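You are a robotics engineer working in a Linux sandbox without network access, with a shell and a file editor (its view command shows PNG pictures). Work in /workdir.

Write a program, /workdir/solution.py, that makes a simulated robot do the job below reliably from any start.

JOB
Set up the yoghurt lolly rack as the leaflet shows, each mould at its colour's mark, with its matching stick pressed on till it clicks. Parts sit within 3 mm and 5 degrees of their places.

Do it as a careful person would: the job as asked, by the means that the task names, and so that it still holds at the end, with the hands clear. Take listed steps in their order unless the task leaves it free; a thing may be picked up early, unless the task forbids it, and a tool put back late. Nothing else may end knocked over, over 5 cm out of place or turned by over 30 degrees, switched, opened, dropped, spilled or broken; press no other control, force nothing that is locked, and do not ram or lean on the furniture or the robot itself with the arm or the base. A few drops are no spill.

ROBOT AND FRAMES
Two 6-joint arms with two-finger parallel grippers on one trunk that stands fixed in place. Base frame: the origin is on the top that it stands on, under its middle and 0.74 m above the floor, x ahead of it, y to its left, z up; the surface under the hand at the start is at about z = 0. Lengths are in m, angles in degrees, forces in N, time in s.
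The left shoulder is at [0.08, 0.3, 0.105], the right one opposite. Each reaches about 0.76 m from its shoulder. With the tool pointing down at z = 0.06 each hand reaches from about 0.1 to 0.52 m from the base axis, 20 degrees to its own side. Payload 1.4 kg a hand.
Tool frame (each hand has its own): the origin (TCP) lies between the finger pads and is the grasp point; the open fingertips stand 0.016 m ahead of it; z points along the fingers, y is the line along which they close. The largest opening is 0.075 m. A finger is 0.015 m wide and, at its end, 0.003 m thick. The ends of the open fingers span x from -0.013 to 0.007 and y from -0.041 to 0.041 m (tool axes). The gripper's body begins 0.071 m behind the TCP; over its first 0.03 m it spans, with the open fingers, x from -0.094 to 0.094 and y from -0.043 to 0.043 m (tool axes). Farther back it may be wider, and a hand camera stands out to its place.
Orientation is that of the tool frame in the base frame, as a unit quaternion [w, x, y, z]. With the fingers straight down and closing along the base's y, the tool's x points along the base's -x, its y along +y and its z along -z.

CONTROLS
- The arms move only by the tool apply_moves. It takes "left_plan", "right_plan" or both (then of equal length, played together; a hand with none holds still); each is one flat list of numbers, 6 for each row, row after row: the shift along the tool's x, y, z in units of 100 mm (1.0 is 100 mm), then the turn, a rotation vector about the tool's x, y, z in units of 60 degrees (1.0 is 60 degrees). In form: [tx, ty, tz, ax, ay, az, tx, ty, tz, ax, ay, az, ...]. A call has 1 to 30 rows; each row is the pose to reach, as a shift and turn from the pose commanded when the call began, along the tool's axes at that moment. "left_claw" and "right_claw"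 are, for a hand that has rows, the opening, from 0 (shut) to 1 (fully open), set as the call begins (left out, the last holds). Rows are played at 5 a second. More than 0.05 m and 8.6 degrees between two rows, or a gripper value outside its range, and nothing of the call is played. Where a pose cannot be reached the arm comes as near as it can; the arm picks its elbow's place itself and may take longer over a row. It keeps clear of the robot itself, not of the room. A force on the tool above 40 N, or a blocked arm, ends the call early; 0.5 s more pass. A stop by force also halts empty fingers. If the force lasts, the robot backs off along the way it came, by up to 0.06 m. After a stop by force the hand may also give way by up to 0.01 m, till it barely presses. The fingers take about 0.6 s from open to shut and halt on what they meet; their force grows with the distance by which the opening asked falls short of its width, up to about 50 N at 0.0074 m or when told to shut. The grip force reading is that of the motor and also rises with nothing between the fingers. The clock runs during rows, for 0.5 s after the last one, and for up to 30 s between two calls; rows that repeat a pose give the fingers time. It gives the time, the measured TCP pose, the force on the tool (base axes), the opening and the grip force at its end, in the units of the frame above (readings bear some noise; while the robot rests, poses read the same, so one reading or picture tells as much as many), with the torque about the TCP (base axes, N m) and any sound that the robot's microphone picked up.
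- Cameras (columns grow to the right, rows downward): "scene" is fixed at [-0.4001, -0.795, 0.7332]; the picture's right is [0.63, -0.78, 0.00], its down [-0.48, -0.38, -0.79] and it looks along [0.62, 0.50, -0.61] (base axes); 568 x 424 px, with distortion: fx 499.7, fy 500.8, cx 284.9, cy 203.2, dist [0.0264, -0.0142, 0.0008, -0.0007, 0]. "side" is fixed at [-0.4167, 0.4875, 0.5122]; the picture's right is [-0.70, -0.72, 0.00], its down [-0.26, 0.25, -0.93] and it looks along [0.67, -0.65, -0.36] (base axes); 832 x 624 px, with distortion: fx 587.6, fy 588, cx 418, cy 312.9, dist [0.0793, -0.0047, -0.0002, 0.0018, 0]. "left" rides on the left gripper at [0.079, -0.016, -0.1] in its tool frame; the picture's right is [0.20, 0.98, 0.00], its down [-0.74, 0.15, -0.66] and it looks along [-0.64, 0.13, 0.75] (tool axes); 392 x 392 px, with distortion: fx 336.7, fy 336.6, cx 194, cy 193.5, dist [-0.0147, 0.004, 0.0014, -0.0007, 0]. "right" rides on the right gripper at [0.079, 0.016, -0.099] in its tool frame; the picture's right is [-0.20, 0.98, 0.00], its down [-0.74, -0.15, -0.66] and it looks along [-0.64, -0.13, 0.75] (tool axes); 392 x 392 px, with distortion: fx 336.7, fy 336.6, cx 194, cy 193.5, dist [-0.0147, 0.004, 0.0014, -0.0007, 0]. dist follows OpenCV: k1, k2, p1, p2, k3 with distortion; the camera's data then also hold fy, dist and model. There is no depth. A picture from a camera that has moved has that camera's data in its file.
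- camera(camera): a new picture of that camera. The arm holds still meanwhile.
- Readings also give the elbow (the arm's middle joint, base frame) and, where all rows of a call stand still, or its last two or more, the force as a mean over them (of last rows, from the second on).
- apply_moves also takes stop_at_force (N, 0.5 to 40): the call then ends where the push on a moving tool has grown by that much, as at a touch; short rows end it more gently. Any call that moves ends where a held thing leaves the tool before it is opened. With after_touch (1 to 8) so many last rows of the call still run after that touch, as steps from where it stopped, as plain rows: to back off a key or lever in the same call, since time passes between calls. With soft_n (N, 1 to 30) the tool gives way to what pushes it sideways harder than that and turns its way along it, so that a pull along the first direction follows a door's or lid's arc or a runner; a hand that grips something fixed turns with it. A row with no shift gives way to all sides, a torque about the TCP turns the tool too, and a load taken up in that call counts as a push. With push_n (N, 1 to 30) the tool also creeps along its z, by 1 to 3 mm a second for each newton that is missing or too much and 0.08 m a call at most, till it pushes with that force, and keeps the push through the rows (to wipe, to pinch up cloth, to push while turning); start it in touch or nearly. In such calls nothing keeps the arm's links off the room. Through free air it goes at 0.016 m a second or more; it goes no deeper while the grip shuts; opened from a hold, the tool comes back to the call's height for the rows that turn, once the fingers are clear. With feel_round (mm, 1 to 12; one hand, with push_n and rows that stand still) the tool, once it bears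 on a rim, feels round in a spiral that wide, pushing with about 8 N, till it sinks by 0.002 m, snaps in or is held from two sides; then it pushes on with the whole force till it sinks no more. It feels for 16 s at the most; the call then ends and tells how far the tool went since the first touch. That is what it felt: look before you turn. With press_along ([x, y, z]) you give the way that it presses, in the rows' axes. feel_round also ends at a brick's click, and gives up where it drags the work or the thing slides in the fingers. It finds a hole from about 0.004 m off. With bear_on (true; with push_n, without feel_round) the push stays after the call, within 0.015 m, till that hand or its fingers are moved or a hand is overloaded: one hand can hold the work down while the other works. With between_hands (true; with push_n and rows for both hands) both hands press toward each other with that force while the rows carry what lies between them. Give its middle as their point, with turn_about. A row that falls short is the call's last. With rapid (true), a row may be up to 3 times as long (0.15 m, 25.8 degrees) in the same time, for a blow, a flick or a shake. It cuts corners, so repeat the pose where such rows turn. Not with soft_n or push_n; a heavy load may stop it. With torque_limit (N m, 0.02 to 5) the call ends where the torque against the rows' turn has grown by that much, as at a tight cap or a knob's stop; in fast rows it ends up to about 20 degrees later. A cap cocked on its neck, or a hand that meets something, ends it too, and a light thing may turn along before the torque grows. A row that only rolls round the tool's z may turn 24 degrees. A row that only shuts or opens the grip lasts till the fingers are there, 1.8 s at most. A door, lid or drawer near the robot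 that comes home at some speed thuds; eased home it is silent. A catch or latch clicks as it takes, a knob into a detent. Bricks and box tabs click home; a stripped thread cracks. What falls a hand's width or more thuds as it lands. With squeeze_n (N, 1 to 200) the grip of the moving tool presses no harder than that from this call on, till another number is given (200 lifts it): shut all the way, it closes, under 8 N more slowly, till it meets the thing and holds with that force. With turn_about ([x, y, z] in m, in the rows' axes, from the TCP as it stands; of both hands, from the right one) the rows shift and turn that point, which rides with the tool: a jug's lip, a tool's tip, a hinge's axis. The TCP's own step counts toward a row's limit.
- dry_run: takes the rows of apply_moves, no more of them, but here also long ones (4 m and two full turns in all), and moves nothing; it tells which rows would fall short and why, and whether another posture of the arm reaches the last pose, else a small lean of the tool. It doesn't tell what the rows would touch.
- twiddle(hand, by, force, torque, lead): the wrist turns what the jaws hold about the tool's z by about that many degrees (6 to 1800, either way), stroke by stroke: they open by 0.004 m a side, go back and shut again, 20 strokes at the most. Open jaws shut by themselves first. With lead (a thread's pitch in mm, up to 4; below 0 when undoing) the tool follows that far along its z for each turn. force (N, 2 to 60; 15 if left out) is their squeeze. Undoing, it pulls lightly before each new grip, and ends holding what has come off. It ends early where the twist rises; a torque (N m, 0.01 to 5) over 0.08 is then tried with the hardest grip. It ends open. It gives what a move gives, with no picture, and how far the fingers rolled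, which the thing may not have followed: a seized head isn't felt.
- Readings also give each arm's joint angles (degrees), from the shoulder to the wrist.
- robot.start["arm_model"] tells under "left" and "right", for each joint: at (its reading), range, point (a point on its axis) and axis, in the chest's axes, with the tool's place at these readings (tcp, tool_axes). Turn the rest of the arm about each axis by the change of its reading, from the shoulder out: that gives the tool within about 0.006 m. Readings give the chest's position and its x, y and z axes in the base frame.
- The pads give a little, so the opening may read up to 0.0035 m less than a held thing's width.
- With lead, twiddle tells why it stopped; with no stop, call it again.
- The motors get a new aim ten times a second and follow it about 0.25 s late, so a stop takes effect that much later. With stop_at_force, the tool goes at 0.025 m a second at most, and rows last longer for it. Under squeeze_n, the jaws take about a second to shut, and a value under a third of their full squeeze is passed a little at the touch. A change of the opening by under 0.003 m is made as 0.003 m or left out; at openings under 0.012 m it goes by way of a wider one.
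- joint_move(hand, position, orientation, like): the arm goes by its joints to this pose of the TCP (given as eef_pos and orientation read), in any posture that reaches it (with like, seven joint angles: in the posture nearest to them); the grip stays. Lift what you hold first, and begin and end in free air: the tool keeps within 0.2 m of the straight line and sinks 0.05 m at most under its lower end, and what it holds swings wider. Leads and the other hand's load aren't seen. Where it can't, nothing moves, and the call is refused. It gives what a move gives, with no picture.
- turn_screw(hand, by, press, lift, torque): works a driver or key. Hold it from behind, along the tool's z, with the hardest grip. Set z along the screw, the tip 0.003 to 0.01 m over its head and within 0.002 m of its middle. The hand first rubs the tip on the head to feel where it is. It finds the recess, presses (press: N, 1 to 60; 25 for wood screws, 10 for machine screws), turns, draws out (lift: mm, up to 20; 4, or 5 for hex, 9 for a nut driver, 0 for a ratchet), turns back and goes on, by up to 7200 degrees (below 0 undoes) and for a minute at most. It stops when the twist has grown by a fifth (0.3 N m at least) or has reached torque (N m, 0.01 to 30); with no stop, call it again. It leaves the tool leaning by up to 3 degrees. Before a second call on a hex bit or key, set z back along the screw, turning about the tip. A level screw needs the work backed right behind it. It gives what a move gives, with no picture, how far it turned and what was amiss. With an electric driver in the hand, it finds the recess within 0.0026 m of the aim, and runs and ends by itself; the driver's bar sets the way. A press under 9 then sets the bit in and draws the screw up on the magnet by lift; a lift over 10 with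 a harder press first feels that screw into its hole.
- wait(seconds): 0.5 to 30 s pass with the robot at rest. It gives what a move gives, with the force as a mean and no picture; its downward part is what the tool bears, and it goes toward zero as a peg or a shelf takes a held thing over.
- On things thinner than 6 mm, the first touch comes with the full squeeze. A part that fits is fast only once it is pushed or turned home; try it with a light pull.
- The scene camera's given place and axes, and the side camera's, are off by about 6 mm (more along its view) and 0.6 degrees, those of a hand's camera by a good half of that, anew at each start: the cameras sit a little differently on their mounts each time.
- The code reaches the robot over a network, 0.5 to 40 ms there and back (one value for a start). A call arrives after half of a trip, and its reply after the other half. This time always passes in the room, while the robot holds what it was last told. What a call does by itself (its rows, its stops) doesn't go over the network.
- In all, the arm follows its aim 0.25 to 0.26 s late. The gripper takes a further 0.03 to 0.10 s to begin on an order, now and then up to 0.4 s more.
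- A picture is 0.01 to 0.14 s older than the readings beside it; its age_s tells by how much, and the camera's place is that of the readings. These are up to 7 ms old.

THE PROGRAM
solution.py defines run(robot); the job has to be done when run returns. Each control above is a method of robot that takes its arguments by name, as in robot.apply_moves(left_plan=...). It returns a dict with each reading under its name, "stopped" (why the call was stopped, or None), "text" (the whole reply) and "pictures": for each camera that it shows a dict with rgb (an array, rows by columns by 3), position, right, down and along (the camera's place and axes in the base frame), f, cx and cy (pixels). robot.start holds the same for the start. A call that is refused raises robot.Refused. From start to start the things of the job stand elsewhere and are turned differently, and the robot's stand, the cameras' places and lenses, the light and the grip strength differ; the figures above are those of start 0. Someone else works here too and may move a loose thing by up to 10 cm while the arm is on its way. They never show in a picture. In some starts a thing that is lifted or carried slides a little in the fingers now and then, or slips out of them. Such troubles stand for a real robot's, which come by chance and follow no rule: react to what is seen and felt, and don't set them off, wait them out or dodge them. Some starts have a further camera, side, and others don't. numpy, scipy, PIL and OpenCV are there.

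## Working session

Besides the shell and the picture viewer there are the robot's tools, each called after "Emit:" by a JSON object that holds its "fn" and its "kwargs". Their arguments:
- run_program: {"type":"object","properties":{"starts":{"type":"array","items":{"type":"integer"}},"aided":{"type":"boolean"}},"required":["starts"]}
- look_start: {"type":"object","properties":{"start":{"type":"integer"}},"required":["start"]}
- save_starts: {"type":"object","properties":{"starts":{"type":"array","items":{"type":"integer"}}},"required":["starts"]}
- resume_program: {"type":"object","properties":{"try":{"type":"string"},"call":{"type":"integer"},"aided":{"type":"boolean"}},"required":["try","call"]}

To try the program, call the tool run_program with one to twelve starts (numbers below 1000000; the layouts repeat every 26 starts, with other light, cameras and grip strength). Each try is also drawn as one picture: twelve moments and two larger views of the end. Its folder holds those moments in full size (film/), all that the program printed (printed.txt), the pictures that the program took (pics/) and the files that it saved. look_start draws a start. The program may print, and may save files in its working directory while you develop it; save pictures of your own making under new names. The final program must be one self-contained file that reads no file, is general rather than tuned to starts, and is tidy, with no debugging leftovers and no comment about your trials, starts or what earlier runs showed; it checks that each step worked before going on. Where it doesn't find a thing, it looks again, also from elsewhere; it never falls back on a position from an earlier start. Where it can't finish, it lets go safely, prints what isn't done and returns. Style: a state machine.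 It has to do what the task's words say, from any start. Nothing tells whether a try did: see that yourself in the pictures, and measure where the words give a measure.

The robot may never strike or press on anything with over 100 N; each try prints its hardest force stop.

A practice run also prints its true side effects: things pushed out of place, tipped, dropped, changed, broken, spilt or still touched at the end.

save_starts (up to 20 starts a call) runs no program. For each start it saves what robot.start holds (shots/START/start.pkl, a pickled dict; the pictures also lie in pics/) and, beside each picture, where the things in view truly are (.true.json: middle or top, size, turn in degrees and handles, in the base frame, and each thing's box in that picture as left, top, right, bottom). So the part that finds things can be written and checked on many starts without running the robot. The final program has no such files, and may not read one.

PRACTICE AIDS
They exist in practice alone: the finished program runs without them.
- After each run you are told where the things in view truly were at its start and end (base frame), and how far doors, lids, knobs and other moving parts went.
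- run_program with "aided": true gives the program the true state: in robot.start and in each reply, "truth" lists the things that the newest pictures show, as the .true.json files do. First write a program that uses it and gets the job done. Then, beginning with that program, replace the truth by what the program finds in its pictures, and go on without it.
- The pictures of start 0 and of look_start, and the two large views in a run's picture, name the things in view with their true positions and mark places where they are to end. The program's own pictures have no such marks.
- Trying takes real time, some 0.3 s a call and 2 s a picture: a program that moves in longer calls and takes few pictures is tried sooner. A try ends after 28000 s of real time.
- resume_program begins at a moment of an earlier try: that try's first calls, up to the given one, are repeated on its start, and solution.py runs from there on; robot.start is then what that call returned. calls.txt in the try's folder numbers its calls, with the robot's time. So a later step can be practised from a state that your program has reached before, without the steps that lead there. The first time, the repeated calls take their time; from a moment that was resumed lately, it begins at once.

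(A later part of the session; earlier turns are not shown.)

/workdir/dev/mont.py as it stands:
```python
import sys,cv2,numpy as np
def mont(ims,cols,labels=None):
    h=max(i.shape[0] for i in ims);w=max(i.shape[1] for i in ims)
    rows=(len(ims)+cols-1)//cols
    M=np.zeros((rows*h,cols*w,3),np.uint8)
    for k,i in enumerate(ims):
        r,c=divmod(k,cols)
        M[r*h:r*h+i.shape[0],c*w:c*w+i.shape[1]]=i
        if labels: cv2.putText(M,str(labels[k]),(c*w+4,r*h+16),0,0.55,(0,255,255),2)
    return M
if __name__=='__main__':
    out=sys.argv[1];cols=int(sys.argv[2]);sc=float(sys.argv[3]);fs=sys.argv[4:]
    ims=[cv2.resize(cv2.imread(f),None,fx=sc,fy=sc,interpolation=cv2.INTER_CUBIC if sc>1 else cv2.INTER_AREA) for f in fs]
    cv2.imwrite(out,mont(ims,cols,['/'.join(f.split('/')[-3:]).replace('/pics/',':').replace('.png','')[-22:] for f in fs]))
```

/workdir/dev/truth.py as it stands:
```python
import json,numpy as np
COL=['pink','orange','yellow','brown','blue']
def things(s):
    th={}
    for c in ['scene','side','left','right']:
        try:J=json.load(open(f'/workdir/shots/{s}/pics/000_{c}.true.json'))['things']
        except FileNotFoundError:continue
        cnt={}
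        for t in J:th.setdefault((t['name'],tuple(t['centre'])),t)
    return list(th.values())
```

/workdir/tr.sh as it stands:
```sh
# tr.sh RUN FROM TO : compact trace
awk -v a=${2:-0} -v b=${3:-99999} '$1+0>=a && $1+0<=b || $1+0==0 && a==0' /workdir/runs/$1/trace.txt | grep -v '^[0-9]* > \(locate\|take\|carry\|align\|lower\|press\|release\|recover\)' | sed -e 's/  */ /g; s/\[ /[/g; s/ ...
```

```bash
cd /workdir && cat dev/calls.py dev/show.py dev/lib.py | head -120; sh tr.sh 014_start2 | cut -c1-130 | grep -v " press \|first look\|> reach\| taken " | head -150
```

```text
exec(open('/workdir/dev/lib.py').read())
L=raw_log(sys.argv[1]);a,b=map(int,sys.argv[2:4])
for i in range(a,b+1):
    n,k,r=L[i]
    if n=='camera':
        if len(sys.argv)>4:print(i,'cam',[(t['name'][6:],t['centre'],t['yaw'],t['tilt']) for t in r.get('truth',[]) if sys.argv[4] in t['name'] and (len(sys.argv)<6 or np.linalg.norm(np.array(t['centre'])[:2]-np.array(eval(sys.argv[5])))<.05)])
        continue
    s='left' if 'left_plan' in k else 'right'
    print(i,s[0],len(k[s+'_plan'])//6,{x:(round(y,2) if np.isscalar(y) else '') for x,y in k.items() if 'plan' not in x},np.round(np.array(r[s+'_eef_pos'])*1000,1),'F',np.array(r[s+'_contact_force']),'gap',round(r[s+'_finger_gap']*1000,1),(r['stopped'] or '')[:17],r.get('heard') or '')
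exec(open('/workdir/dev/lib.py').read())
for f in glob.glob('/workdir/tmp/*.png'):os.remove(f)
calls=[c for a in sys.argv[4:] for c in (range(int(a.split('-')[0]),int(a.split('-')[-1])+1))]
show(sys.argv[1],calls,int(sys.argv[2]),float(sys.argv[3]))
import os;os.environ["OPENBLAS_NUM_THREADS"]="1"
import glob,sys,pickle,json,time
sys.path.insert(0,'/workdir/dev')
for _f in sorted(glob.glob('/workdir/src/*.py')):exec(compile(open(_f).read(),_f,'exec'))
from mont import mont
from truth import things as true_things
np.set_printoptions(precision=3,suppress=True,linewidth=170)
U=np.array([1/DEG]*3+[1000]*3)
def start_of(s):return pickle.load(open(f'/workdir/shots/{s}/start.pkl','rb'))
def bgr(view,k=2,gain=1.3):return cv2.resize(np.clip(view.image[...,::-1]*gain,0,255).astype(np.uint8),None,fx=k,fy=k,interpolation=cv2.INTER_CUBIC)
def dots(im,uv,k=2,col=(0,255,0),r=1):
    for u in np.clip(uv,-999,2999):cv2.circle(im,tuple(np.round((u+.5)*k-.5).astype(int).tolist()),r,col,-1)
def fproj(c,P):
    Xc=apply(inverse(camera_pose(c)),P);z=np.maximum(Xc[:,2],1e-3);x=Xc[:,0]/z;y=Xc[:,1]/z
    k1,k2,p1,p2,k3=c['dist'];r=np.minimum(x*x+y*y,1.5);g=1+k1*r+k2*r*r
    return np.c_[c['f']*x*g+c['cx'],c['fy']*y*g+c['cy']],z
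def boxedges(im,c,boxes,k,col):
    for pose,h,r in boxes:
        V=np.array(list(itertools.product((-1,1),repeat=3)))*(np.minimum(h,1)+r)
        for i in range(8):
            for b in(1,2,4):
                if not i&b:
                    uv,z=fproj(c,apply(pose,np.linspace(V[i],V[i|b],10)))
                    if (z>.05).all():cv2.polylines(im,[np.round(np.clip(uv,-3000,3000)*k).astype(np.int32)],False,col,1,cv2.LINE_AA)
def true_pose(t):
    n=t['name'];yaw=t['yaw']*DEG;x,y,z=t['centre']
    if n=='leaflet':return flat(x,y,yaw)@shift(y=-.0965)
    if n=='slotted plate':return flat(x,y,yaw,z-.004)
    if n=='lolly mould' and t['tilt']<20:return flat(x,y,yaw,z-.0425)
    if n=='lolly stick' and t['tilt']<20:return flat(x,y,yaw,z+.0075)
    if n in('lolly mould','lolly stick'):return None
    return flat(x,y,yaw)
def replay(run):
    "yields (reply with readings, side, picture)"
    last=None
    for tag,r in pickle.load(open(f'/workdir/runs/{run}/log.pkl','rb')):
        if tag[0]!='pic':last=r
        elif tag[1] in('left','right') and last:yield last,tag[1],r['pictures'][tag[1]]
NAMES={'plate':'slotted plate','base':'rack base','block':'stick block','leaflet':'leaflet','mould':'lolly mould','stick':'lolly stick'}
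def centre_of(th):
    c={'mould':(0,0,.0425),'stick':(0,0,-.008),'plate':(0,0,.004),'base':(0,0,.033),'block':(0,0,.028),'leaflet':(0,.0965,.133)}[th.kind];return apply(th.pose,c)
def compare(w,T):
    "errors of the located things against truth, after removing the common shift"
    out=[];pairs=[]
    for th in w.things:
        if th.kind=='rest':continue
        if not th.place:out.append(f'{th.name}:MISSING');continue
        c=centre_of(th);t=min([t for t in T if t['name']==NAMES[th.kind]],key=lambda t:np.linalg.norm(c-t['centre']));pairs.append((th,c,t))
    if not pairs:return ' '.join(out)
    A=np.array([np.r_[c[:2],1] for _,c,_ in pairs]);B=np.array([t['centre'][:2] for _,_,t in pairs]);k=np.linalg.norm(A[:,:2]-B,axis=1)<.04
    M=cv2.estimateAffinePartial2D(A[k,:2],B[k],method=cv2.LMEDS)[0] if k.sum()>2 else np.eye(3)[:2]
    for (th,c,t),a,b in zip(pairs,A,B):
        e=np.r_[M@a-b,c[2]-t['centre'][2]]*1000;yaw=(heading(th.pose)/DEG+np.degrees(np.arctan2(M[1,0],M[0,0]))-t['yaw']+90)%180-90;tilt=np.degrees(np.arccos(th.pose[2,2]))-t['tilt']
        if np.linalg.norm(e)>4 or abs(yaw)>5 or abs(tilt)>6:out.append(f"{th.name}:{e.round(0)} yaw{yaw:.0f} tilt{tilt:.0f}/{t['tilt']}")
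    return f'shift {np.median(A[:,:2]-B,0).round(3)} scale {np.hypot(*M[0,:2]):.3f} '+' '.join(out)
def load_log(run):
    L=pickle.load(open(f'/workdir/runs/{run}/log.pkl','rb'))
    for n,k,r in L[1:]:
        for p in r['pictures'].values():p['rgb']=cv2.imdecode(p['rgb'],1)
    return L
def views_of(run,w=None):
    L=load_log(run);w=w or World(L[0][2]);V=[]
    for n,k,r in L[1:]:
        if n=='camera':
            a=w.arms[k['camera']=='right'];V.append(w.add_view(r['pictures'][a.side],a))
        else:
            for a in w.arms:
                if a.side+'_plan' in k:a.read(r)
    return w,V
def overlay(w,v,k=1.0):
    im=bgr(v,k)
    for th in w.things:
        if (th.place or th.holder) and th.model:
            Z=inverse(v.pose)@th.pose
            if apply(Z,th.model.corners)[:,2].max()>.05:
                P=apply(Z,th.model.trace(v,Z)[0]);P=P[P[:,2]>.03];dots(im,v.project(P),k,(0,255,0) if any(p is th.place for p,_,_ in v.sightings) else(0,0,255),0)
    return im
def load_snaps(run):return {s['call']:s for s in pickle.load(open(f'/workdir/runs/{run}/snap.pkl','rb'))}
def raw_log(run):return pickle.load(open(f'/workdir/runs/{run}/log.pkl','rb'))
def picture_at(L,i):
    (side,p),=L[i][2]['pictures'].items();return side,{**p,'rgb':cv2.imdecode(p['rgb'],1) if p['rgb'].ndim<3 else p['rgb']}
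def world_at(L,s):
    "a world like the snapshot's, and the snapshot's view"
    w=World(L[0][2]);side,p=picture_at(L,s['call']);arm=w.arms[side=='right']
    for a,e,q in zip(w.arms,s['errors'],s['q']):a.set_errors(e);a.q=q
    for t in w.things:
        d=s['things'].get(t.name)
        if d and d['held']:w.take(t,arm,GRASPS[t.kind][0],d['grip'])
        elif d:w.put(t,d['pose'],spread(.3,.5));t.misses=3*d['lost'];t.fitted=d['fitted']
    w.covariance[:110,:110]*=1e-4;arm.gap=s['gap'];v=View(p,arm,w.other(arm).boxes());v.pose=s['camera'];v.cover_gripper();w.mask_wood(v);return w,v
def show(run,calls,cols=4,k=1.0,out='a'):
    L=raw_log(run);S=load_snaps(run);ims=[]
    calls=[c for c in calls if c in S]
    for c in calls:
        s=S[c];w,v=world_at(L,s);im=bgr(v,k,1.15);y=32
        for f in s['fits']:
            dots(im,f['pixels'].astype(float),k,(0,255,0) if f['good'] else(0,0,255),1 if k>1.2 else 0)
            if s['things'][f['name']]['held'] or not f['good']:cv2.putText(im,'%s n%d s%.2f !%.1f'%(f['name'],f['count'],f['share'],f['surprise']),(2,y),0,.4,(255,0,255),1);y+=13
        ims.append(im)
    cv2.imwrite(f'/workdir/tmp/{out}.png',mont(ims,cols,calls))
0 > survey None None 0.0
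17 found leaflet [0.456 -0.297 -0.] up 1.00
17 found base [0.283 -0.242 0.] up 1.00
17 found block [0.316 -0.53 -0.] up 1.00
17 found pinkS [0.318 -0.484 0.062] up 1.00
17 found pinkM [0.204 0.112 0.] up 1.00
17 found orangeM [0.159 0.186 -0.] up 1.00
17 found yellowM [0.152 -0.021 -0.] up 1.00
17 found yellowS [0.279 -0.723 0.016] up 0.03
17 found brownM [0.279 0.01 0.] up 1.00
17 found brownS [0.093 -0.594 0.015] up -0.08
17 found blueM [0.381 0.038 -0.] up 1.00
17 found blueS [0.413 -0.488 0.064] up 1.00
83 plan 0.3 right [0 0 9.] [0 0 -1.] 58 skew 0 [0.29 -0.24 0.05]
95 plan 0.3 right [-2 0 7.] [0 0 -1.] 58 skew 0 [0.29 -0.24 0.05]
108 plate down [0.1 0 0.1 -0.1 -0.2 1.1]
113 plate rests [0.4 0.2 0 0.2 -0.1 0.5] True False
113 plan 0.8 right [-1 0 83.] [0.2 0 -1.] 27 skew 0 [0.28 -0.11 0.01]
125 plan 0.4 right [-1 0 83.] [0.2 0 -1.] 27 skew 0 [0.28 -0.11 0.01]
140 pinkM down [0.3 0.1 0.1 -0.4 0.3 0.7]
145 pinkM rests [0.8 0.2 0.1 -0.8 0.7 0.5] True False
145 plan 0.9 left [-3 0 82.] [0.5 0 -0.9] 27 skew 0 [0.29 -0.18 0.01]
157 plan 0.8 left [-3 0 82.] [0.5 0 -0.9] 27 skew 0 [0.29 -0.18 0.01]
173 orangeM down [0.3 -1 0.3 3.5 0.4 2.2]
178 orangeM rests [1.3 1 0.9 -1.5 1.3 0.6] True False
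178 plan 0.7 right [0 0 73.] [0.1 0 -1.] 26 skew 0 [0.29 -0.24 0.01]
190 plan 0.9 right [0 0 72.] [0.1 0 -1.] 26 skew 0 [0.29 -0.24 0.01]
203 yellowM down [-0.4 -0.4 0.1 -0.2 0.2 0.4]
208 yellowM rests [-0.1 -0.1 -0.1 -0.2 -0.3 0.1] True False
208 plan 0.8 right [0 1 83.] [0 -0.2 -1.] 48 skew 0 [0.29 -0.31 0.01]
219 plan 0.5 right [0 2 83.] [0 -0.2 -1.] 48 skew 0 [0.29 -0.31 0.01]
234 brownM down [-1.1 0.2 0.1 -0.5 -4.4 1.6]
239 brownM rests [-1 0.3 -0.3 -0.4 -3 -0.7] False False
239 plan 0.7 right [0 0 73.] [0 0 -1.] 26 skew 0 [0.29 -0.31 0.01]
250 plan 1.3 right [0 -1 72.] [0 0 -1.] 26 skew 0 [0.29 -0.31 0.01]
266 brownM down [-0.7 0.1 0.2 1.3 -1.4 2.8]
271 brownM rests [0.4 0 -0.1 0.6 0 0.2] True False
271 plan 0.8 right [0 2 83.] [0 -0.3 -1.] 48 skew 0 [0.29 -0.37 0.01]
283 plan 0.7 right [0 2 83.] [0 -0.3 -0.9] 48 skew 0 [0.29 -0.37 0.01]
293 blueM down [-0.1 0.2 -0.1 0.9 -0.9 0.1]
298 blueM rests [0.1 -0.2 0.3 0.4 -1.1 -0.5] True False
298 plan 4.8 right [0 7 -22.] [0 -1 -0.2] 12 skew 0 True
309 plan 4.0 left [2 0 26.] [-0.7 0 -0.7] 8 skew 0 [0.37 -0.09 0.24]
325 plan 1.1 left [2 0 26.] [-0.7 0 -0.7] 8 skew 0 [0.29 -0.24 0.09]
369 yellowS rests [-0.2 7.1 -0.7 -1.2 -1 6.] False False
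369 plan 0.3 right [0 1 27.] [0 -0.3 -1.] 21 skew 0 [0.29 -0.24 0.09]
390 yellowS rests [-1 6.9 -0.2 -3.1 0.4 4.7] True False
390 plan 1.3 right [0 7 35.] [0 -0.7 -0.7] 21 skew 0 [0.29 -0.3 0.09]
393 found orangeS [0.062 -0.475 0.017] up 0.00
398 take: the hand met something on its way to the brownS
401 plan 1.9 right [0 7 35.] [0 -0.7 -0.7] 21 skew 0 [0.29 -0.3 0.09]
409 take: the hand met something on its way to the brownS
412 plan 2.2 right [0 7 35.] [0 -0.7 -0.7] 21 skew 0 [0.29 -0.3 0.09]
420 take: the hand met something on its way to the brownS
423 plan 1.9 right [0 5 31.] [0 -0.9 -0.5] 21 skew 0 [0.28 -0.18 0.09]
436 plan 1.7 right [0 7 30.] [0 -0.9 -0.5] 21 skew 0 [0.28 -0.18 0.09]
466 orangeS rests [2.5 -0.8 1.4 -0.9 2.2 0.7] True False
466 plan 0.2 right [0 1 27.] [0 -0.2 -1.] 21 skew 0 [0.28 -0.11 0.09]
478 plan 0.4 right [0 1 27.] [0 -0.2 -1.] 21 skew 0 [0.28 -0.11 0.09]
503 pinkS rests [-0.5 0 0.3 0.4 0.4 1.8] True False
503 plan 0.3 right [0 1 27.] [0 -0.3 -1.] 21 skew 0 [0.29 -0.37 0.09]
516 plan 0.5 right [0 3 28.] [0 -0.3 -0.9] 21 skew 0 [0.29 -0.37 0.09]
542 blueS rests [-0.5 -0.4 0.6 0.6 0.4 2.2] True False
542 plan 2.6 right [0 7 41.] [0 -0.7 -0.7] 21 skew 0 [0.29 -0.31 0.09]
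555 plan 1.4 right [0 7 40.] [0 -0.7 -0.7] 21 skew 0 [0.29 -0.31 0.09]
597 brownS rests [0.3 3.1 2.2 -0.1 0.7 8.1] False False
597 plan 0.7 right [0 1 27.] [0 -0.2 -1.] 21 skew 0 [0.29 -0.31 0.09]
616 followed brownS [0.3 -13.9 0.2 -11.1 -0.7 -7.1] 0.05 0.95
616 brownS rests [-0.4 -14.8 0.3 -8.8 0.2 0.1] False False
616 plan 0.5 right [0 1 27.] [0 -0.4 -0.9] 21 skew 0 [0.29 -0.31 0.09]
627 plan 0.4 right [0 0 27.] [0 -0.4 -0.9] 21 skew 0 [0.29 -0.31 0.09]
653 followed brownS [2.8 -10.2 4.6 -6.8 1.4 0.9] 0.25 0.95
653 brownS rests [-0.5 -16.8 3.1 -2.5 -0.4 2.4] False False
653 plan 1.2 right [0 2 34.] [0 -0.3 -1.] 21 skew 0 [0.29 -0.31 0.09]
664 plan 0.5 right [0 1 32.] [0 -0.3 -0.9] 21 skew 0 [0.29 -0.31 0.09]
688 followed brownS [-0.1 -17.2 -1.3 -3.4 -1.1 2.3] 0.72 0.9
688 brownS rests [-0.1 -17.3 -1.3 -3.4 -1 2.4] False False
688 plan 0.6 right [0 1 27.] [0 -0.4 -0.9] 21 skew 0 [0.29 -0.31 0.09]
699 plan 0.5 right [0 2 27.] [0 -0.4 -0.9] 21 skew 0 [0.29 -0.31 0.09]
726 followed brownS [2.2 -13.9 2 -4.6 -0.1 -1.1] 0.28 0.94
726 brownS rests [0 -17.4 0.7 -3 -1.3 2.] False False
726 plan 1.3 right [0 5 37.] [0 -0.5 -0.9] 21 skew 0 [0.29 -0.31 0.09]
737 plan 0.6 right [0 4 37.] [0 -0.5 -0.9] 21 skew 0 [0.29 -0.31 0.09]
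741 align: the brownM is not at its place
751 found brownM [0.305 -0.312 0.015] up 0.97 moved 20
751 plan 1.6 right [0 4 37.] [0 -0.5 -0.9] 21 skew 0 [0.29 -0.3 0.1]
756 align: the brownS did not go in
760 plan 4.5 right [0 4 37.] [0 -0.5 -0.9] 21 skew 0 [0.4 0.06 0.02]
778 brownS rests [-0.8 -0.8 -0.1 0.8 -0.7 0.4] False False
778 plan 1.0 right [0 2 26.] [0 -0.6 -0.8] 21 skew 0 [0.29 -0.3 0.1]
791 plan 0.9 right [0 1 28.] [0 -0.6 -0.8] 21 skew 0 [0.29 -0.3 0.1]
833 brownS rests [0 0 0 0 0 0.] False True
838 plan 0.4 right [0 1 34.] [0 -0.1 -1.] 21 skew 0 [0.29 -0.3 0.1]
844 reach: the brownS is not where it was
848 plan 0.6 right [0 1 27.] [0 -0.3 -1.] 21 skew 0 [0.29 -0.3 0.1]
853 reach: the brownS is not where it was
854 > inspect brownS r 1148.7
860 inspect ['brownM', 'yellowS'] [(np.float64(26.4), np.int64(0)), (np.float64(1.2), 0), (np.float64(1.3), 0), (np.float64(5.1), 
860 plan inf left [-3 0 68.] [0.9 0 0.5] 26 skew 0 [0.29 -0.31 0.01]
860 locate: no way to move the brownM
860 plan inf left [-3 0 68.] [0.9 0 0.5] 26 skew 0 [0.29 -0.31 0.01]
860 locate: no way to move the brownM
860 plan inf left [-3 0 68.] [0.9 0 0.5] 26 skew 0 [0.29 -0.31 0.01]
860 locate: no way to move the brownM
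860 plan inf left [-3 0 68.] [0.9 0 0.5] 26 skew 0 [0.29 -0.31 0.01]
860 locate: no way to move the brownM
860 plan 0.4 right [0 1 27.] [0 -0.3 -1.] 21 skew 0 [0.29 -0.24 0.09]
882 followed yellowS [-0.1 -2.4 -1.6 4.6 0.2 -0.5] 1.0 1.0
882 yellowS rests [-0.6 2.9 0.1 0 1.1 5.3] False False
882 plan 0.6 right [0 2 34.] [0 -0.3 -1.] 21 skew 0 [0.29 -0.24 0.09]
904 yellowS rests [0.1 -0.1 -0.1 -0.2 0.3 7.3] False False
904 plan 0.3 right [0 1 27.] [0 -0.2 -1.] 21 skew 0 [0.29 -0.24 0.09]
926 yellowS rests [-0.3 0 -0.1 0.3 0 6.] False False
926 plan 0.5 right [0 1 27.] [0 -0.4 -0.9] 21 skew 0 [0.29 -0.24 0.09]
949 yellowS rests [0.4 -0.1 0 0 0.1 9.8] False False
949 plan 1.2 right [0 2 34.] [0 -0.3 -1.] 21 skew 0 [0.29 -0.24 0.09]
970 yellowS rests [-0.2 0 -0.2 0.5 0.2 6.6] False False
970 plan 0.5 right [0 1 27.] [0 -0.4 -0.9] 21 skew 0 [0.29 -0.24 0.09]
991 yellowS rests [-0.2 0 -0.3 0.4 0.3 7.1] False False
991 plan 1.3 right [0 5 37.] [0 -0.5 -0.9] 21 skew 0 [0.29 -0.24 0.09]
1017 yellowS rests [0.4 0.2 -0.2 0.2 0.2 8.5] False False
1017 plan 0.4 right [0 1 27.] [0 -0.4 -0.9] 21 skew 0 [0.29 -0.24 0.09]
1040 yellowS rests [-0.1 0.1 -0.2 0.4 0.2 8.2] False False
1040 plan 1.0 right [0 1 27.] [0 -0.4 -0.9] 21 skew 0 [0.29 -0.24 0.09]
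1063 yellowS rests [-0.1 -0.1 -0.2 0.5 0 7.3] False False
1063 plan 0.6 right [0 1 27.] [0 -0.3 -1.] 21 skew 0 [0.29 -0.24 0.09]
1083 yellowS rests [-0.3 0.2 -0.4 0.7 0 7.3] False False
1083 > inspect yellowS r
1088 inspect [] [(np.float64(0.8), np.int64(0)), (np.float64(1.2), 0), (np.float64(1.1), 0), (np.float64(1.6), 0)]
1088 > finish yellowS r
1090 Not done: brownM, yellowS, brownS
```

```bash
cd /workdir && cat src/30_vision* 
```

```text
# --------------------------------------------------------------------------
# Pictures, and the fitting of a part's edges to one of them.
# --------------------------------------------------------------------------

# Hue from, hue to (degrees) and least saturation, with the table's colour as white.
HUES = {"pink": (-50, -8, 0.24), "orange": (35, 64, 0.22), "yellow": (66, 105, 0.26),
        "brown": (-6, 35, 0.15), "blue": (-155, -100, 0.2), "wood": (34, 62, 0.14)}
CHANNELS = {name: index for index, name in enumerate([*HUES, "light", "dark"])}
TABLE_CHROMA = (0.05, 0.17)
GRIPPER_ROW = 0.83  # the share of a picture's rows that the gripper's body leaves free


def table_colour(image):
    logs = np.log(image + 6)
    plain = np.linalg.norm(logs[..., :2] - logs[..., 1:] - TABLE_CHROMA, axis=-1) < 0.2
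    pixels = image[plain & (image[..., 1] > 70)]
    return np.median(pixels[::7], 0) if len(pixels) > 500 else np.array([137, 130, 109])


class View:
    """A picture of a hand's camera, with the state of the arm that took it."""

    def __init__(self, picture, arm, other_arm):
        self.arm, self.gap, self.sweep, self.other_arm = arm, arm.gap, arm.sweep, other_arm
        self.q = arm.ideal_angles(camera_pose(picture) @ inverse(arm.given_mount), arm.q[0])
        self.loads = arm.loads(self.q)
        self.focal = np.array([picture["f"], picture.get("fy", picture["f"])])
        self.centre = np.array([picture["cx"], picture["cy"]])
        self.size = np.array(picture["rgb"].shape[1::-1])
        matrix = np.r_[np.c_[np.diag(self.focal), self.centre], [(0, 0, 1)]]
        maps = cv2.initUndistortRectifyMap(matrix, np.array(picture.get("dist", np.zeros(5)), float),
                                           None, matrix, tuple(map(int, self.size)), cv2.CV_32FC1)
        image = cv2.remap(picture["rgb"].astype(np.float32), *maps, cv2.INTER_CUBIC,
                          borderMode=cv2.BORDER_REPLICATE)
        self.image = cv2.GaussianBlur(np.maximum(image, 0), (0, 0), 0.6)
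        self.sightings, self.weight = [], 1.0
        self.refresh()
        self.features = self.measure_features()

    def refresh(self):
        self.pose, self.jacobian = self.arm.camera_jacobian(self.q, self.sweep, self.loads)

    def forget_picture(self):
        self.image = self.features = self.brighter_than_wood = None

    def measure_features(self):
        """For each channel, how much each pixel belongs to it."""
        image = cv2.GaussianBlur(self.image, (0, 0), 0.5)
        image /= table_colour(image)
        red, green = np.moveaxis(image[..., :2] - image[..., 1:], -1, 0)
        hue, saturation = np.arctan2(green, red) / DEG, np.hypot(red, green) / (image.max(-1) + 0.1)
        maps = [ramp(hue, low - 4, low + 4) * ramp(hue, high + 4, high - 4)
                * ramp(saturation, 0.75 * least, 1.2 * least) for low, high, least in HUES.values()]
        self.brighter_than_wood = np.maximum(ramp(saturation, 0.3, 0.45), ramp(np.hypot(red, green), 0.3, 0.42))
        light = 4 * np.log(self.image.mean(-1) + 10)
        return np.array(maps + [light, -light], np.float32)

    def discount_wood(self, mask):
        """Where wood may show, it takes a stronger colour to count as orange."""
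        orange, where = self.features[CHANNELS["orange"]], cv2.dilate(mask, np.ones((9, 9), np.uint8)) > 0
        orange[where] = np.minimum(orange, self.brighter_than_wood)[where]

    def cover_gripper(self):
        covered = np.zeros(self.size[::-1], np.uint8)
        for piece in finger_pieces(self.gap):
            fill(covered, self.project(apply(inverse(self.arm.mount), piece)))
        self.covered = cv2.dilate(covered, np.ones((7, 7), np.uint8)) > 0
        self.covered[int(GRIPPER_ROW * self.size[1]):] = True

    def project(self, points):
        return points[..., :2] / np.maximum(points[..., 2:], 0.01) * self.focal + self.centre

    def on_level(self, pixel, height):
        """The point at this height above the table that shows at this pixel."""
        ray = self.pose[:3, :3] @ np.r_[(pixel - self.centre) / self.focal, 1]
        return self.pose[:3, 3] + ray * (height - self.pose[2, 3]) / min(ray[2], -0.05)

    def inside(self, pixels):
        return ((pixels > 3) & (pixels < self.size - 4)).all(-1)

    def index(self, pixels):
        pixels = np.clip(pixels + 0.5, 0, self.size - 1).astype(int)
        return pixels[..., 1], pixels[..., 0]

    def shows(self, pixels):
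        return self.inside(pixels) & ~self.covered[self.index(pixels)]

    def evidence(self, pixels, normals, channels):
        """How well the picture has an edge at each pixel, from -1 to 1."""
        inner = self.features[(channels, *self.index(pixels - 2 * normals))]
        outer = self.features[(channels, *self.index(pixels + 2 * normals))]
        return np.clip(inner - outer, -1, 1)

    def find_edges(self, pixels, normals, channels, reach):
        """How far along each normal the edge lies, and whether there is one."""
        steps = np.arange(-reach - 2.5, reach + 2.6, 0.5)
        lines = (pixels[:, None] + steps[:, None] * normals[:, None]).astype(np.float32)
        rows = lines + np.c_[0 * channels, channels * self.size[1]].astype(np.float32)[:, None]
        profile = cv2.remap(self.features.reshape(-1, self.size[0]), rows, None, cv2.INTER_LINEAR)
        sums, middle = np.cumsum(profile, 1), np.arange(5, len(steps) - 5)
        drop = (sums[:, middle - 1] - sums[:, middle - 5] - sums[:, middle + 4] + sums[:, middle]) / 4
        best = (np.sqrt(np.maximum(drop, 0)) * np.exp(-0.4 * (steps[middle] / reach) ** 2)).argmax(1)
        each = np.arange(len(pixels))
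        colours = cv2.remap(self.image, lines, None, cv2.INTER_CUBIC)
        slope = np.linalg.norm(np.gradient(colours, axis=1), axis=2)
        around = slope[each[:, None], middle[best, None] + np.arange(-4, 5)]
        peaks = around[:, 1:-1] * (around[:, 1:-1] >= np.maximum(around[:, :-2], around[:, 2:]))
        peak, sharp = peaks.argmax(1), peaks.any(1)
        before, top, after = (around[each, peak + k] for k in range(3))
        fraction = np.clip((before - after) / np.minimum(before - 2 * top + after, -1e-6), -1, 1)
        found = (drop[each, best] > 0.3) & (around.max(1) > 1.2)
        return steps[middle[best]] + sharp * (0.5 * (peak - 3) + 0.25 * fraction), found


def fill(mask, pixels):
    hull = cv2.convexHull(np.round(np.clip(pixels, -2000, 2000) * 16).astype(np.int32))
    cv2.fillConvexPoly(mask, hull, 1, shift=4)


def shadow(view, pose, pieces, corner=0, scale=1.0, shape=None):
    """The pixels that these pieces cover, in a scaled part of the picture."""
    mask = np.zeros(view.size[::-1] if shape is None else shape, np.uint8)
    for piece in pieces:
        seen = apply(inverse(view.pose) @ pose, piece)
        if seen[:, 2].max() > 0.03 and seen[:, 2].min() > 0:
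            fill(mask, (view.project(seen) - corner + 0.5) * scale - 0.5)
    return mask


class Outline:
    """The outer edge of some convex pieces that stand out in one channel."""

    def __init__(self, pieces, channel):
        self.pieces, self.channel = pieces, CHANNELS[channel]
        self.corners = np.vstack(pieces)

    def trace(self, view, pose):
        """Points of the edge in the part's axes, with normals in the picture and channels."""
        hulls = []
        for piece in self.pieces:
            seen = apply(pose, piece)
            pixels = view.project(seen)
            order = cv2.convexHull(pixels.astype(np.float32), returnPoints=False).ravel()
            sides = np.roll(pixels[order], -1, 0) - pixels[order]
            hulls.append((piece[order], seen[order, 2], pixels[order], sides, unit(sides[:, ::-1] * [1, -1])))
        ends = [np.r_[0, np.cumsum(np.linalg.norm(hull[3], axis=1))] for hull in hulls]
        spacing = max(2.5, sum(end[-1] for end in ends) / 300)
        points, normals = [], []
        for hull, end in zip(hulls, ends):
            corners, depths, pixels, sides, outward = hull
            along = np.arange(spacing / 2, end[-1], spacing)
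            side = np.searchsorted(end, along) - 1
            share, following = (along - end[side]) / np.diff(end)[side], (side + 1) % len(corners)
            beside = pixels[side] + share[:, None] * sides[side] + 1.5 * outward[side]
            free = np.ones(len(side), bool)
            for other in hulls:
                if other is not hull:
                    free &= (beside @ other[4].T - (other[2] * other[4]).sum(1)).max(1) > 0.5
            share = share * depths[side] / (share * depths[side] + (1 - share) * depths[following])
            points.append((corners[side] + share[:, None] * (corners[following] - corners[side]))[free])
            normals.append(outward[side][free])
        points = np.vstack(points)
        return points, np.vstack(normals), np.full(len(points), self.channel)


class Drawing:
    """Level edges of a part. An edge above a wall moves to its foot where the wall shows."""

    def __init__(self, edges):
        edges = np.vstack(edges)
        self.corners, self.outward = edges[:, :3], edges[:, 3:6]
        self.walls, self.channels = edges[:, 6], edges[:, 7].astype(int)

    def trace(self, view, pose):
        eye = inverse(pose)[:3, 3]
        points = self.corners.copy()
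        points[:, 2] -= self.walls * (((eye - points) * self.outward).sum(1) > 0)
        pixels = view.project(apply(pose, points))
        along = view.project(apply(pose, points + 1e-4 * self.outward[:, [1, 0, 2]] * [1, -1, 0])) - pixels
        return points, unit(along[:, ::-1] * [1, -1]), self.channels


class MouldOutline(Outline):
    """A mould's outline and, from above, the inner edge of its rim."""

    def __init__(self, colour):
        super().__init__(PIECES["mould"], colour)
        self.rim = Drawing([edge_loop(43.6, 22.4, 4.9, (0, 0, 84.6), "light", True, spacing=2.5)])

    def trace(self, view, pose):
        edges = [super().trace(view, pose)]
        if unit(inverse(pose)[:3, 3] - (0, 0, MOULD_HEIGHT))[Z] > 0.65:
            edges.append(self.rim.trace(view, pose))
        return [np.concatenate(parts) for parts in zip(*edges)]


def edge_loop(length, width, radius, centre, channel, hole=False, wall=0.0, spacing=4.0):
    """Rows of a Drawing round a rectangle; the channel is strong on the side of the material."""
    corners = ring(length, width, radius, 0, 5) / MM
    sides = np.roll(corners, -1, 0) - corners
    ends = np.r_[0, np.cumsum(np.linalg.norm(sides, axis=1))]
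    along = np.arange(spacing / 2, ends[-1], spacing)
    side = np.searchsorted(ends, along) - 1
    direction = unit(sides[side])
    points = (corners[side] + (along - ends[side])[:, None] * direction + centre) * MM
    outward = direction[:, [1, 0, 2]] * [1, -1, 0] * (-1 if hole else 1)
    return np.c_[points, outward, np.full((len(side), 2), (wall * MM, CHANNELS[channel]))]


def plate_drawing():
    rim = edge_loop(374, 57.8, 0, (0, 0, 8), "light", spacing=6)
    edges = [rim[(rim[:, 4] < 0.5) | (np.abs(rim[:, 0]) > 160 * MM)]]
    edges += [edge_loop(9.1, 9.1, 4.55, (x, 0, 8), "light", True, spacing=3) for x in (-174, 174)]
    for index, colour in enumerate(COLOURS):
        x = (index - 2) * PITCH / MM
        mark = edge_loop(52, 11.8, 0, (x, 21.65, 8), colour, spacing=3)
        edges += [edge_loop(45.8, 25.7, 5, (x, 0, 8), "light", True), mark[mark[:, 4] < 0.5]]
    return Drawing(edges)


def base_drawing():
    top, wall = 14, 14 - POCKET_FLOOR / MM
    return Drawing([edge_loop(320, 40, 0, (0, 0, top), "dark", wall=wall, spacing=6)] + [
        edge_loop(41, 22.2, 5, (k * PITCH / MM, 0, top), "dark", True, wall) for k in range(-2, 3)])


def model_of(kind, colour):
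    if colour:
        return MouldOutline(colour) if kind == "mould" else Outline(PIECES[kind], colour)
    if kind == "block":
        return Outline([np.vstack([ring(150, 190, 0, z, 1) for z in (0, 56)])], "wood")
    if kind == "leaflet":
        return Outline([apply(SHEET, ring(420, 297, 0, 0, 1))], "light")
    return {"plate": plate_drawing, "base": base_drawing, "rest": lambda: None}[kind]()


def pixel_motion(view, pose, points):
    """How the pixels of these points move with a twist of the part (points x 2 x 6)."""
    seen = apply(pose, points)
    depth = np.maximum(seen[:, 2, None, None], 0.01)
    slopes = (pose[:2, :3] - seen[:, :2, None] / depth * pose[2, :3]) * view.focal[:, None] / depth
    return np.concatenate([cross(points[:, None], slopes), slopes], -1)


class Fit:
    """A model's pose in a camera's axes, fitted from a guess with this covariance.

    `count` of its edge points should show (`showing` is their share of all), and
    `share` of those do; `root` weighs a twist away from the fitted pose. No edge is
    expected behind the `blockers`, nor against the pixels that are `alike` in colour.
    """

    def __init__(self, view, model, guess, covariance, blockers=None, alike=None):
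        self.view, self.model, self.blockers, self.alike = view, model, blockers, alike
        self.guess, self.pose, self.covariance = guess, guess, covariance
        self.count, self.share, self.showing, self.surprise = 0, 0.0, 0.0, 0.0
        if self.trace():
            reach = self.search()
            for reach in [r for r in (9, 6) if r <= reach] + [4, 3, 2, 2]:
                if not self.step(reach):
                    break

    def trace(self):
        view, corners = self.view, apply(self.pose, self.model.corners)
        pixels = view.project(corners[corners[:, 2] > 0.03])
        if not len(pixels) or (pixels.max(0) < 0).any() or (pixels.min(0) > view.size).any():
            return False
        points, normals, channels = self.model.trace(view, self.pose)
        pixels = view.project(apply(self.pose, points))
        shown = view.inside(pixels) & (apply(self.pose, points)[:, 2] > 0.03)
        if self.blockers is not None:
            shown &= view.shows(pixels + 2 * normals) & view.shows(pixels - 2 * normals)
            shown &= ~self.blockers.hide(view.pose[:3, 3], apply(view.pose @ self.pose, points))
            shown &= self.alike[view.index(pixels + 3 * normals)] == 0
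        else:
            shown &= pixels[:, 1] < 0.75 * view.size[1]
        self.count, self.showing, self.share = shown.sum(), shown.sum() / max(len(shown), 1), 0.0
        self.pixels, self.normals, self.channels = pixels[shown], normals[shown], channels[shown]
        self.motion = pixel_motion(view, self.pose, points[shown])
        return self.count >= 16

    def search(self):
        """Slides the edges over the picture; returns how far off they may still be."""
        every = slice(None, None, max(1, self.count // 70))
        pixels, normals, channels = self.pixels[every], self.normals[every], self.channels[every]
        motion, mean = self.motion[every], self.motion.mean(0)
        doubt = mean @ self.covariance @ mean.T + np.eye(2)
        gain = self.covariance @ mean.T @ np.linalg.inv(doubt)
        twists = np.random.default_rng(0).normal(size=(14, 6)) @ np.linalg.cholesky(self.covariance).T
        twists -= twists @ (gain @ mean).T
        warp = np.sqrt(np.mean(np.einsum("nij,kj,ni->kn", motion, twists, normals) ** 2))
        radius = min(3 * np.sqrt(np.linalg.eigvalsh(doubt)[1]), 56)
        if radius > 5:
            steps = np.arange(-radius, radius + 1, max(2, radius / 18))
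            slides = np.stack(np.meshgrid(steps, steps), -1).reshape(-1, 2)
            penalty = 0.01 * (slides @ np.linalg.inv(doubt) * slides).sum(1)
            best = -np.inf
            for twist in [np.zeros(6), *twists][:15 if warp > 2.5 else 1]:
                slid = pixels + motion @ twist + slides[:, None]
                found = self.view.evidence(slid, normals, channels) * self.view.inside(slid)
                scores = found.mean(1) - penalty
                if scores.max() > best:
                    best = scores.max()
                    self.pose = self.guess @ from_twist(twist + gain @ slides[scores.argmax()])
        return 3 * warp + 3

    def step(self, reach):
        if not self.trace():
            return False
        offsets, found = self.view.find_edges(self.pixels, self.normals, self.channels, reach)
        slopes = np.einsum("nij,ni->nj", self.motion, self.normals)
        moved, prior = to_twist(inverse(self.guess) @ self.pose), np.linalg.inv(self.covariance)
        noise = 0.17 * reach * np.sqrt(max(1, found.sum() / 25))
        twist = np.zeros(6)
        for _ in range(3):
            weights = found / noise / np.sqrt(1 + ((offsets - slopes @ twist) / (reach / 3)) ** 2)
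            rows = slopes * weights[:, None]
            twist = np.linalg.solve(rows.T @ rows + prior, rows.T @ (offsets * weights) - prior @ moved)
        left = offsets - slopes @ twist
        self.pose = self.pose @ from_twist(twist)
        self.share = np.mean(found & (np.abs(left) < 1.0))
        self.surprise = np.sqrt((moved + twist) @ prior @ (moved + twist))
        self.root = np.linalg.qr(np.c_[rows, -left * weights], mode="r")[:6]
        return True

    def good(self, share=0.55):
        return self.share >= share and self.surprise < 5

    def absent(self):
        return self.count >= 30 and self.showing > 0.4 and self.share < 0.3

    def room_pose(self):
        return self.view.pose @ self.pose
```

```bash
cd /workdir && cat src/40_world* 
```

```text
# --------------------------------------------------------------------------
# What is known of the room. The arms' errors and the places of the things are
# adjusted together, so that they explain all pictures taken so far.
# --------------------------------------------------------------------------

LEVEL = spread((0.1, 0.1, 30), (50, 50, 0.2))  # how well a resting place is known, in room axes
ROUGHLY_LEVEL = spread((4, 4, 30), (50, 50, 2))
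PICTURE_NOISE = spread(0.12, 0.4)  # of an arm's pose, beyond its modelled errors
FIT_NOISE = spread(0.12, 0.15)
NUDGE = spread(0.5, 0.8)  # what a thing may have moved by unnoticed
JUST_PUT = spread((2, 2, 3), (2, 2, 3))
PUSHED = spread((4, 4, 6), (6, 6, 4))
# How well a grip is known, in the tool's axes: once seen, just taken, and after a slip.
HOLDS = (spread(0.15, 0.15), spread((0.8, 1.5, 0.8), (0.8, 0.5, 0.8)), spread((5, 10, 5), (6, 1, 7)))
PICTURES_KEPT = 18
SURELY_GONE = 3  # misses


class Place:
    """Where a thing rests for a while. Its twists are in room axes, about its origin."""

    def __init__(self, pose, doubt):
        self.pose, self.first_guess, self.doubt = pose, pose, doubt
        self.columns = None

    def drift(self):
        turned = to_twist(self.pose @ inverse(self.first_guess))[:3]
        return np.r_[turned, self.pose[:3, 3] - self.first_guess[:3, 3]]


class Thing:
    def __init__(self, kind, colour=None):
        self.kind, self.colour = kind, colour
        self.name = f"{colour} {kind}" if colour else kind
        self.model = model_of(kind, colour)
        self.place = None  # while it rests somewhere known
        self.holder = self.grasp = None  # while it is held: the arm, and the grasp that it took
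        self.grip = None  # its pose in the tool's axes
        self.fit = None  # the latest good one
        self.misses = 0  # how many pictures in a row should have shown it, and did not
        self.fitted = False  # it sits where it belongs

    @property
    def pose(self):
        return self.holder.pose() @ self.grip if self.holder else self.place.pose

    @property
    def lost(self):
        return self.misses >= (SURELY_GONE if self.fitted else 1)

    @property
    def missing(self):
        return not self.holder and (self.lost or not self.place)

    def shown_in(self, view):
        return self.fit is not None and self.fit.view is view

    def seen_in(self, view):
        """Its pose as this view shows it, or else as all views do."""
        return self.fit.room_pose() if self.shown_in(view) else self.pose

    def boxes(self, pose=None):
        pose = self.pose if pose is None else pose
        return [(pose @ part, half, radius) for part, half, radius in BOXES[self.kind]]


class World:
    def __init__(self, start):
        self.arms = [Arm(side, start) for side in ("left", "right")]
        self.plate, self.base, self.rest, self.block, self.leaflet = (
            Thing(kind) for kind in ("plate", "base", "rest", "block", "leaflet"))
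        self.moulds = [Thing("mould", colour) for colour in COLOURS]
        self.sticks = [Thing("stick", colour) for colour in COLOURS]
        self.things = [self.plate, self.base, self.rest, self.block, self.leaflet,
                       *self.moulds, *self.sticks]
        for index, arm in enumerate(self.arms):
            arm.columns = np.arange(ERROR_COUNT) + index * ERROR_COUNT
        self.views, self.places = [], []
        self.covariance = np.diag(np.tile(ERROR_SPREAD, 2) ** 2)

    def put(self, thing, pose, doubt, fit=None):
        """Gives a thing a new place, near this pose and as the fit shows it."""
        former, thing.place, thing.fit, thing.misses = thing.place, Place(pose, doubt), None, 0
        thing.place.columns = len(self.covariance) + np.arange(6)
        self.places.append(thing.place)
        self.covariance = np.pad(self.covariance, (0, 6))
        self.covariance[-6:, -6:] = np.diag(np.minimum(doubt, spread(4, 5)) ** 2)
        if fit:
            thing.place.pose, thing.fit = fit.room_pose(), fit
            self.record(fit, thing.place)
            self.adjust(2)
        if thing is self.plate and thing.fitted:  # the rack moves as a whole
            for part in [self.base] + [part for part in self.moulds + self.sticks if part.fitted]:
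                self.put(part, thing.pose @ inverse(former.pose) @ part.pose, JUST_PUT)

    def support_of(self, thing):
        if thing.kind == "stick":
            return self.moulds[COLOURS.index(thing.colour)]
        return self.plate if thing.kind == "mould" else self.base

    def goals(self, thing):
        """The poses in which a part sits as the leaflet shows."""
        support = self.support_of(thing).pose
        if thing.kind == "plate":
            goal = support @ shift(z=PLATE_ON_POSTS)
            return [goal if goal[:3, X] @ self.leaflet.pose[:3, X] > 0 else goal @ HALF_TURN]
        goal = support @ (shift(z=MOULD_HEIGHT) if thing.kind == "stick"
                          else shift(SLOTS[thing.colour], 0, POCKET_FLOOR - PLATE_ON_POSTS))
        return [goal, goal @ HALF_TURN]

    def nearest_goal(self, thing):
        return min(self.goals(thing), key=lambda goal: difference(goal, thing.pose)[1])

    def buried(self, thing):
        """Whether a thing is mostly hidden by the part that has been put on it."""
        return any(part.fitted and self.support_of(part) is thing for part in (self.plate, *self.sticks))

    def other(self, arm):
        return self.arms[arm is self.arms[0]]

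    def take(self, thing, arm, grasp, grip):
        arm.held, thing.holder, thing.grasp, thing.place = thing, arm, grasp, None
        thing.grip, thing.fit, thing.misses, thing.fitted, arm.offering = grip, None, 0, False, None

    def let_go(self, thing, pose, doubt=JUST_PUT, fit=None):
        thing.holder.held, thing.holder = None, None
        self.put(thing, pose, doubt, fit)

    def hold_out(self, thing, view):
        """From now on a held part counts as resting in the air, where this view shows it."""
        thing.holder.offering = thing.grasp, thing.grip
        self.let_go(thing, thing.pose, PUSHED, thing.fit if thing.shown_in(view) else None)

    def aim_error(self, view):
        """How far off the direction of a view may be."""
        slopes, columns = view.jacobian[:3], view.arm.columns
        return np.sqrt(np.trace(slopes @ self.covariance[np.ix_(columns, columns)] @ slopes.T))

    def on_table(self, points):
        depth = apply(inverse(self.leaflet.pose), points)[..., 1] if self.leaflet.place else 0
        return (depth < 0.22) & (depth > -0.65) & self.within_reach(points[..., :2], 0.85)

    def within_reach(self, spots, reach):
        return np.min([np.linalg.norm(spots - arm.foot[:2, 3], axis=-1) for arm in self.arms], 0) < reach

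    def boxes(self, but=(), mover=None):
        """The room's furniture, the robot's stand, and all things at rest."""
        boxes = STAND + [(arm.foot @ pose, half, radius) for arm in self.arms if arm is not mover
                         for pose, half, radius in FOOT]
        return boxes + [part for thing in self.things if thing.place and thing not in but
                        for part in thing.boxes()]

    def blockers(self, view, thing):
        but = (thing, self.rest, self.base) if thing is self.plate else (thing,)
        held = view.arm.held.boxes() if view.arm.held not in (None, thing) else []
        return Boxes(self.boxes(but) + held + view.other_arm)

    def slopes(self, view, pose):
        """How a pose in the view changes with the camera's twist and with that of its place."""
        return -adjoint(inverse(pose) @ view.pose), adjoint(inverse(rotation_of(pose)))

    def fit_at(self, view, thing, pose, doubt=None):
        """Fits a thing at its place or, given a doubt, at a pose that is only supposed."""
        by_camera, by_place = self.slopes(view, pose)
        slopes, columns = by_camera @ view.jacobian, view.arm.columns
        if doubt is None:
            slopes, columns, doubt = np.c_[slopes, by_place], np.r_[columns, thing.place.columns], NUDGE
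        covariance = (slopes @ self.covariance[np.ix_(columns, columns)] @ slopes.T
                      + by_camera * PICTURE_NOISE ** 2 @ by_camera.T + by_place * doubt ** 2 @ by_place.T)
        return Fit(view, thing.model, inverse(view.pose) @ pose, covariance,
                   self.blockers(view, thing), self.coloured(view, thing.colour, thing))

    def coloured(self, view, colour, but=None):
        """The pixels in which the known things of a colour should show."""
        mask = np.zeros(view.size[::-1], np.uint8)
        for thing in self.things:
            if colour and thing is not but and (thing.holder or thing.place and not thing.lost):
                pieces = MARKS[colour] if thing is self.plate else PIECES[thing.kind] if thing.colour == colour else []
                mask |= shadow(view, thing.pose, pieces) if pieces else 0
        return mask

    def fit_held(self, view, thing, grip, doubt):
        slopes = adjoint(inverse(grip))
        return Fit(view, thing.model, inverse(view.arm.mount) @ grip, slopes * doubt ** 2 @ slopes.T,
                   self.blockers(view, thing), self.coloured(view, thing.colour, thing))

    def sight_held(self, view, thing):
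        """Fits the thing in the hand that took the picture, supposing no more slip than it takes."""
        *fits, slipped = (self.fit_held(view, thing, thing.grip, doubt) for doubt in HOLDS[thing.fit is None:])
        best = max(fit.share for fit in fits)
        fit = next((fit for fit in fits if fit.good(max(best - 0.12, 0.45))), fits[-1])
        if slipped.good(max(0.8, fit.share + 0.2) if fit.good(0.45) else 0.6):
            fit = slipped
        thing.misses = int(fit.absent() and slipped.absent())
        if fit.good(0.5):
            thing.fit, thing.grip = fit, view.arm.mount @ fit.pose
        return fit

    def add_view(self, picture, arm):
        view = View(picture, arm, self.other(arm).boxes())
        earlier = [other for other in self.views if other.arm is arm and abs(other.gap - view.gap) < 0.02]
        self.views.append(view)
        for old in self.views[:-PICTURES_KEPT]:
            old.forget_picture()
        if arm.held is None and len(earlier) < 4:
            columns, slopes = arm.columns[MOUNT], adjoint(arm.mount)
            covariance = slopes @ self.covariance[np.ix_(columns, columns)] @ slopes.T
            fit = Fit(view, Outline(finger_pieces(view.gap), "dark"), inverse(arm.mount),
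                      covariance + np.diag(spread(0.3, 0.5) ** 2))
            if fit.good(0.45):
                self.record(fit, None)
                self.adjust()
        view.cover_gripper()
        self.mask_wood(view)
        return view

    def mask_wood(self, view):
        for thing in (self.block, self.rest):
            if thing.place:
                view.discount_wood(shadow(view, shift(), [corners_of(part) for part in thing.boxes()]))

    def record(self, fit, place):
        """Keeps a fit of the thing at this place, or of the fingers, for the adjustment."""
        noise = FIT_NOISE * (1 if place else 3)
        blur = np.eye(6) + fit.root[:, :6] * noise ** 2 @ fit.root[:, :6].T
        root = np.linalg.solve(np.linalg.cholesky(blur), fit.root)
        fit.view.sightings.append((place, inverse(fit.pose), root))
        fit.view.weight = None

    def sight(self, view, thing):
        """Looks for a thing at its place; returns the fit, good or not."""
        fit = self.fit_at(view, thing, thing.place.pose)
        if fit.good() and not any(place is thing.place for place, _, _ in view.sightings):
            self.record(fit, thing.place)
            thing.fit, thing.misses = fit, 0
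        return fit

    def update(self, view):
        """Fits the things that a new view should show."""
        if view.arm.held:
            self.sight_held(view, view.arm.held)
        for thing in self.things:
            if thing.place and thing.model and not self.buried(thing):
                fit = self.sight(view, thing)
                if fit.good() and self.aim_error(view) > 0.7 * DEG:
                    self.adjust(2)
                elif not fit.good(0.7) and not self.follow(view, thing, fit):
                    thing.misses += fit.absent()
        if view.sightings:
            self.adjust()

    def follow(self, view, thing, fit):
        """Moves a thing to where a close view shows it far better than at its place."""
        settled = thing is self.leaflet or thing.colour and thing.fitted
        if settled or fit.count < 50 or fit.pose[2, 3] > 0.35 or self.aim_error(view) > 0.4 * DEG:
            return False
        on_the_level = thing.place.doubt is LEVEL or not thing.colour
        doubt = LEVEL if on_the_level else PUSHED
        wider = self.fit_at(view, thing, thing.pose, np.minimum(doubt, PUSHED))
        better = wider.good(max(0.75, fit.share + 0.25 if fit.surprise < 5 else 0)) and wider.count >= 50
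        if better:
            view.sightings = [sighting for sighting in view.sightings if sighting[0] is not thing.place]
            self.put(thing, thing.pose, doubt, wider)
        return better

    def equations(self, view):
        """A view's whitened misfits, their slopes, and the unknowns that these belong to."""
        count = len(view.sightings)
        misfits, slopes = np.zeros(6 * count), np.zeros((6 * count, ERROR_COUNT + 6 * count))
        shared, columns = np.zeros((6 * count, 6)), [view.arm.columns]
        for index, (place, back, root) in enumerate(view.sightings):
            rows = slice(6 * index, 6 * index + 6)
            if place:
                by_camera, by_place = self.slopes(view, place.pose)
                pose, shared[rows] = inverse(view.pose) @ place.pose, root[:, :6] @ by_camera
                slopes[rows, :ERROR_COUNT] = shared[rows] @ view.jacobian
                slopes[rows, ERROR_COUNT + rows.start:][:, :6] = root[:, :6] @ by_place
            else:
                pose = inverse(view.arm.mount)
                slopes[rows, MOUNT] = -root[:, :6] @ adjoint(view.arm.mount)
            columns.append(place.columns if place else np.full(6, -1))
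            misfits[rows] = root @ np.r_[to_twist(back @ pose), 1]
        whiten = np.linalg.inv(np.linalg.cholesky(np.eye(6 * count) + shared * PICTURE_NOISE ** 2 @ shared.T))
        columns = np.concatenate(columns)
        return whiten @ misfits, whiten @ slopes[:, columns >= 0], columns[columns >= 0]

    def adjust(self, rounds=1):
        doubts = np.concatenate([ERROR_SPREAD] * 2 + [place.doubt for place in self.places])
        for _ in range(rounds):
            drifts = [arm.errors - USUAL_ERRORS for arm in self.arms] + [p.drift() for p in self.places]
            normal, gradient = np.diag(doubts ** -2.0), np.concatenate(drifts) / doubts ** 2
            for view in self.views:
                if view.sightings:
                    misfits, slopes, columns = self.equations(view)
                    view.weight = 1 / (1 + np.mean(misfits ** 2) / 4) if view.weight else 1.0
                    normal[np.ix_(columns, columns)] += view.weight * slopes.T @ slopes
                    gradient[columns] += view.weight * slopes.T @ misfits
            self.covariance = np.linalg.inv(normal)
            step = -self.covariance @ gradient
            for arm in self.arms:
                arm.set_errors(arm.errors + step[arm.columns])
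            for place in self.places:
                place.pose = shift(*place.pose[:3, 3]) @ from_twist(step[place.columns]) @ rotation_of(place.pose)
            for view in self.views:
                view.refresh()
```

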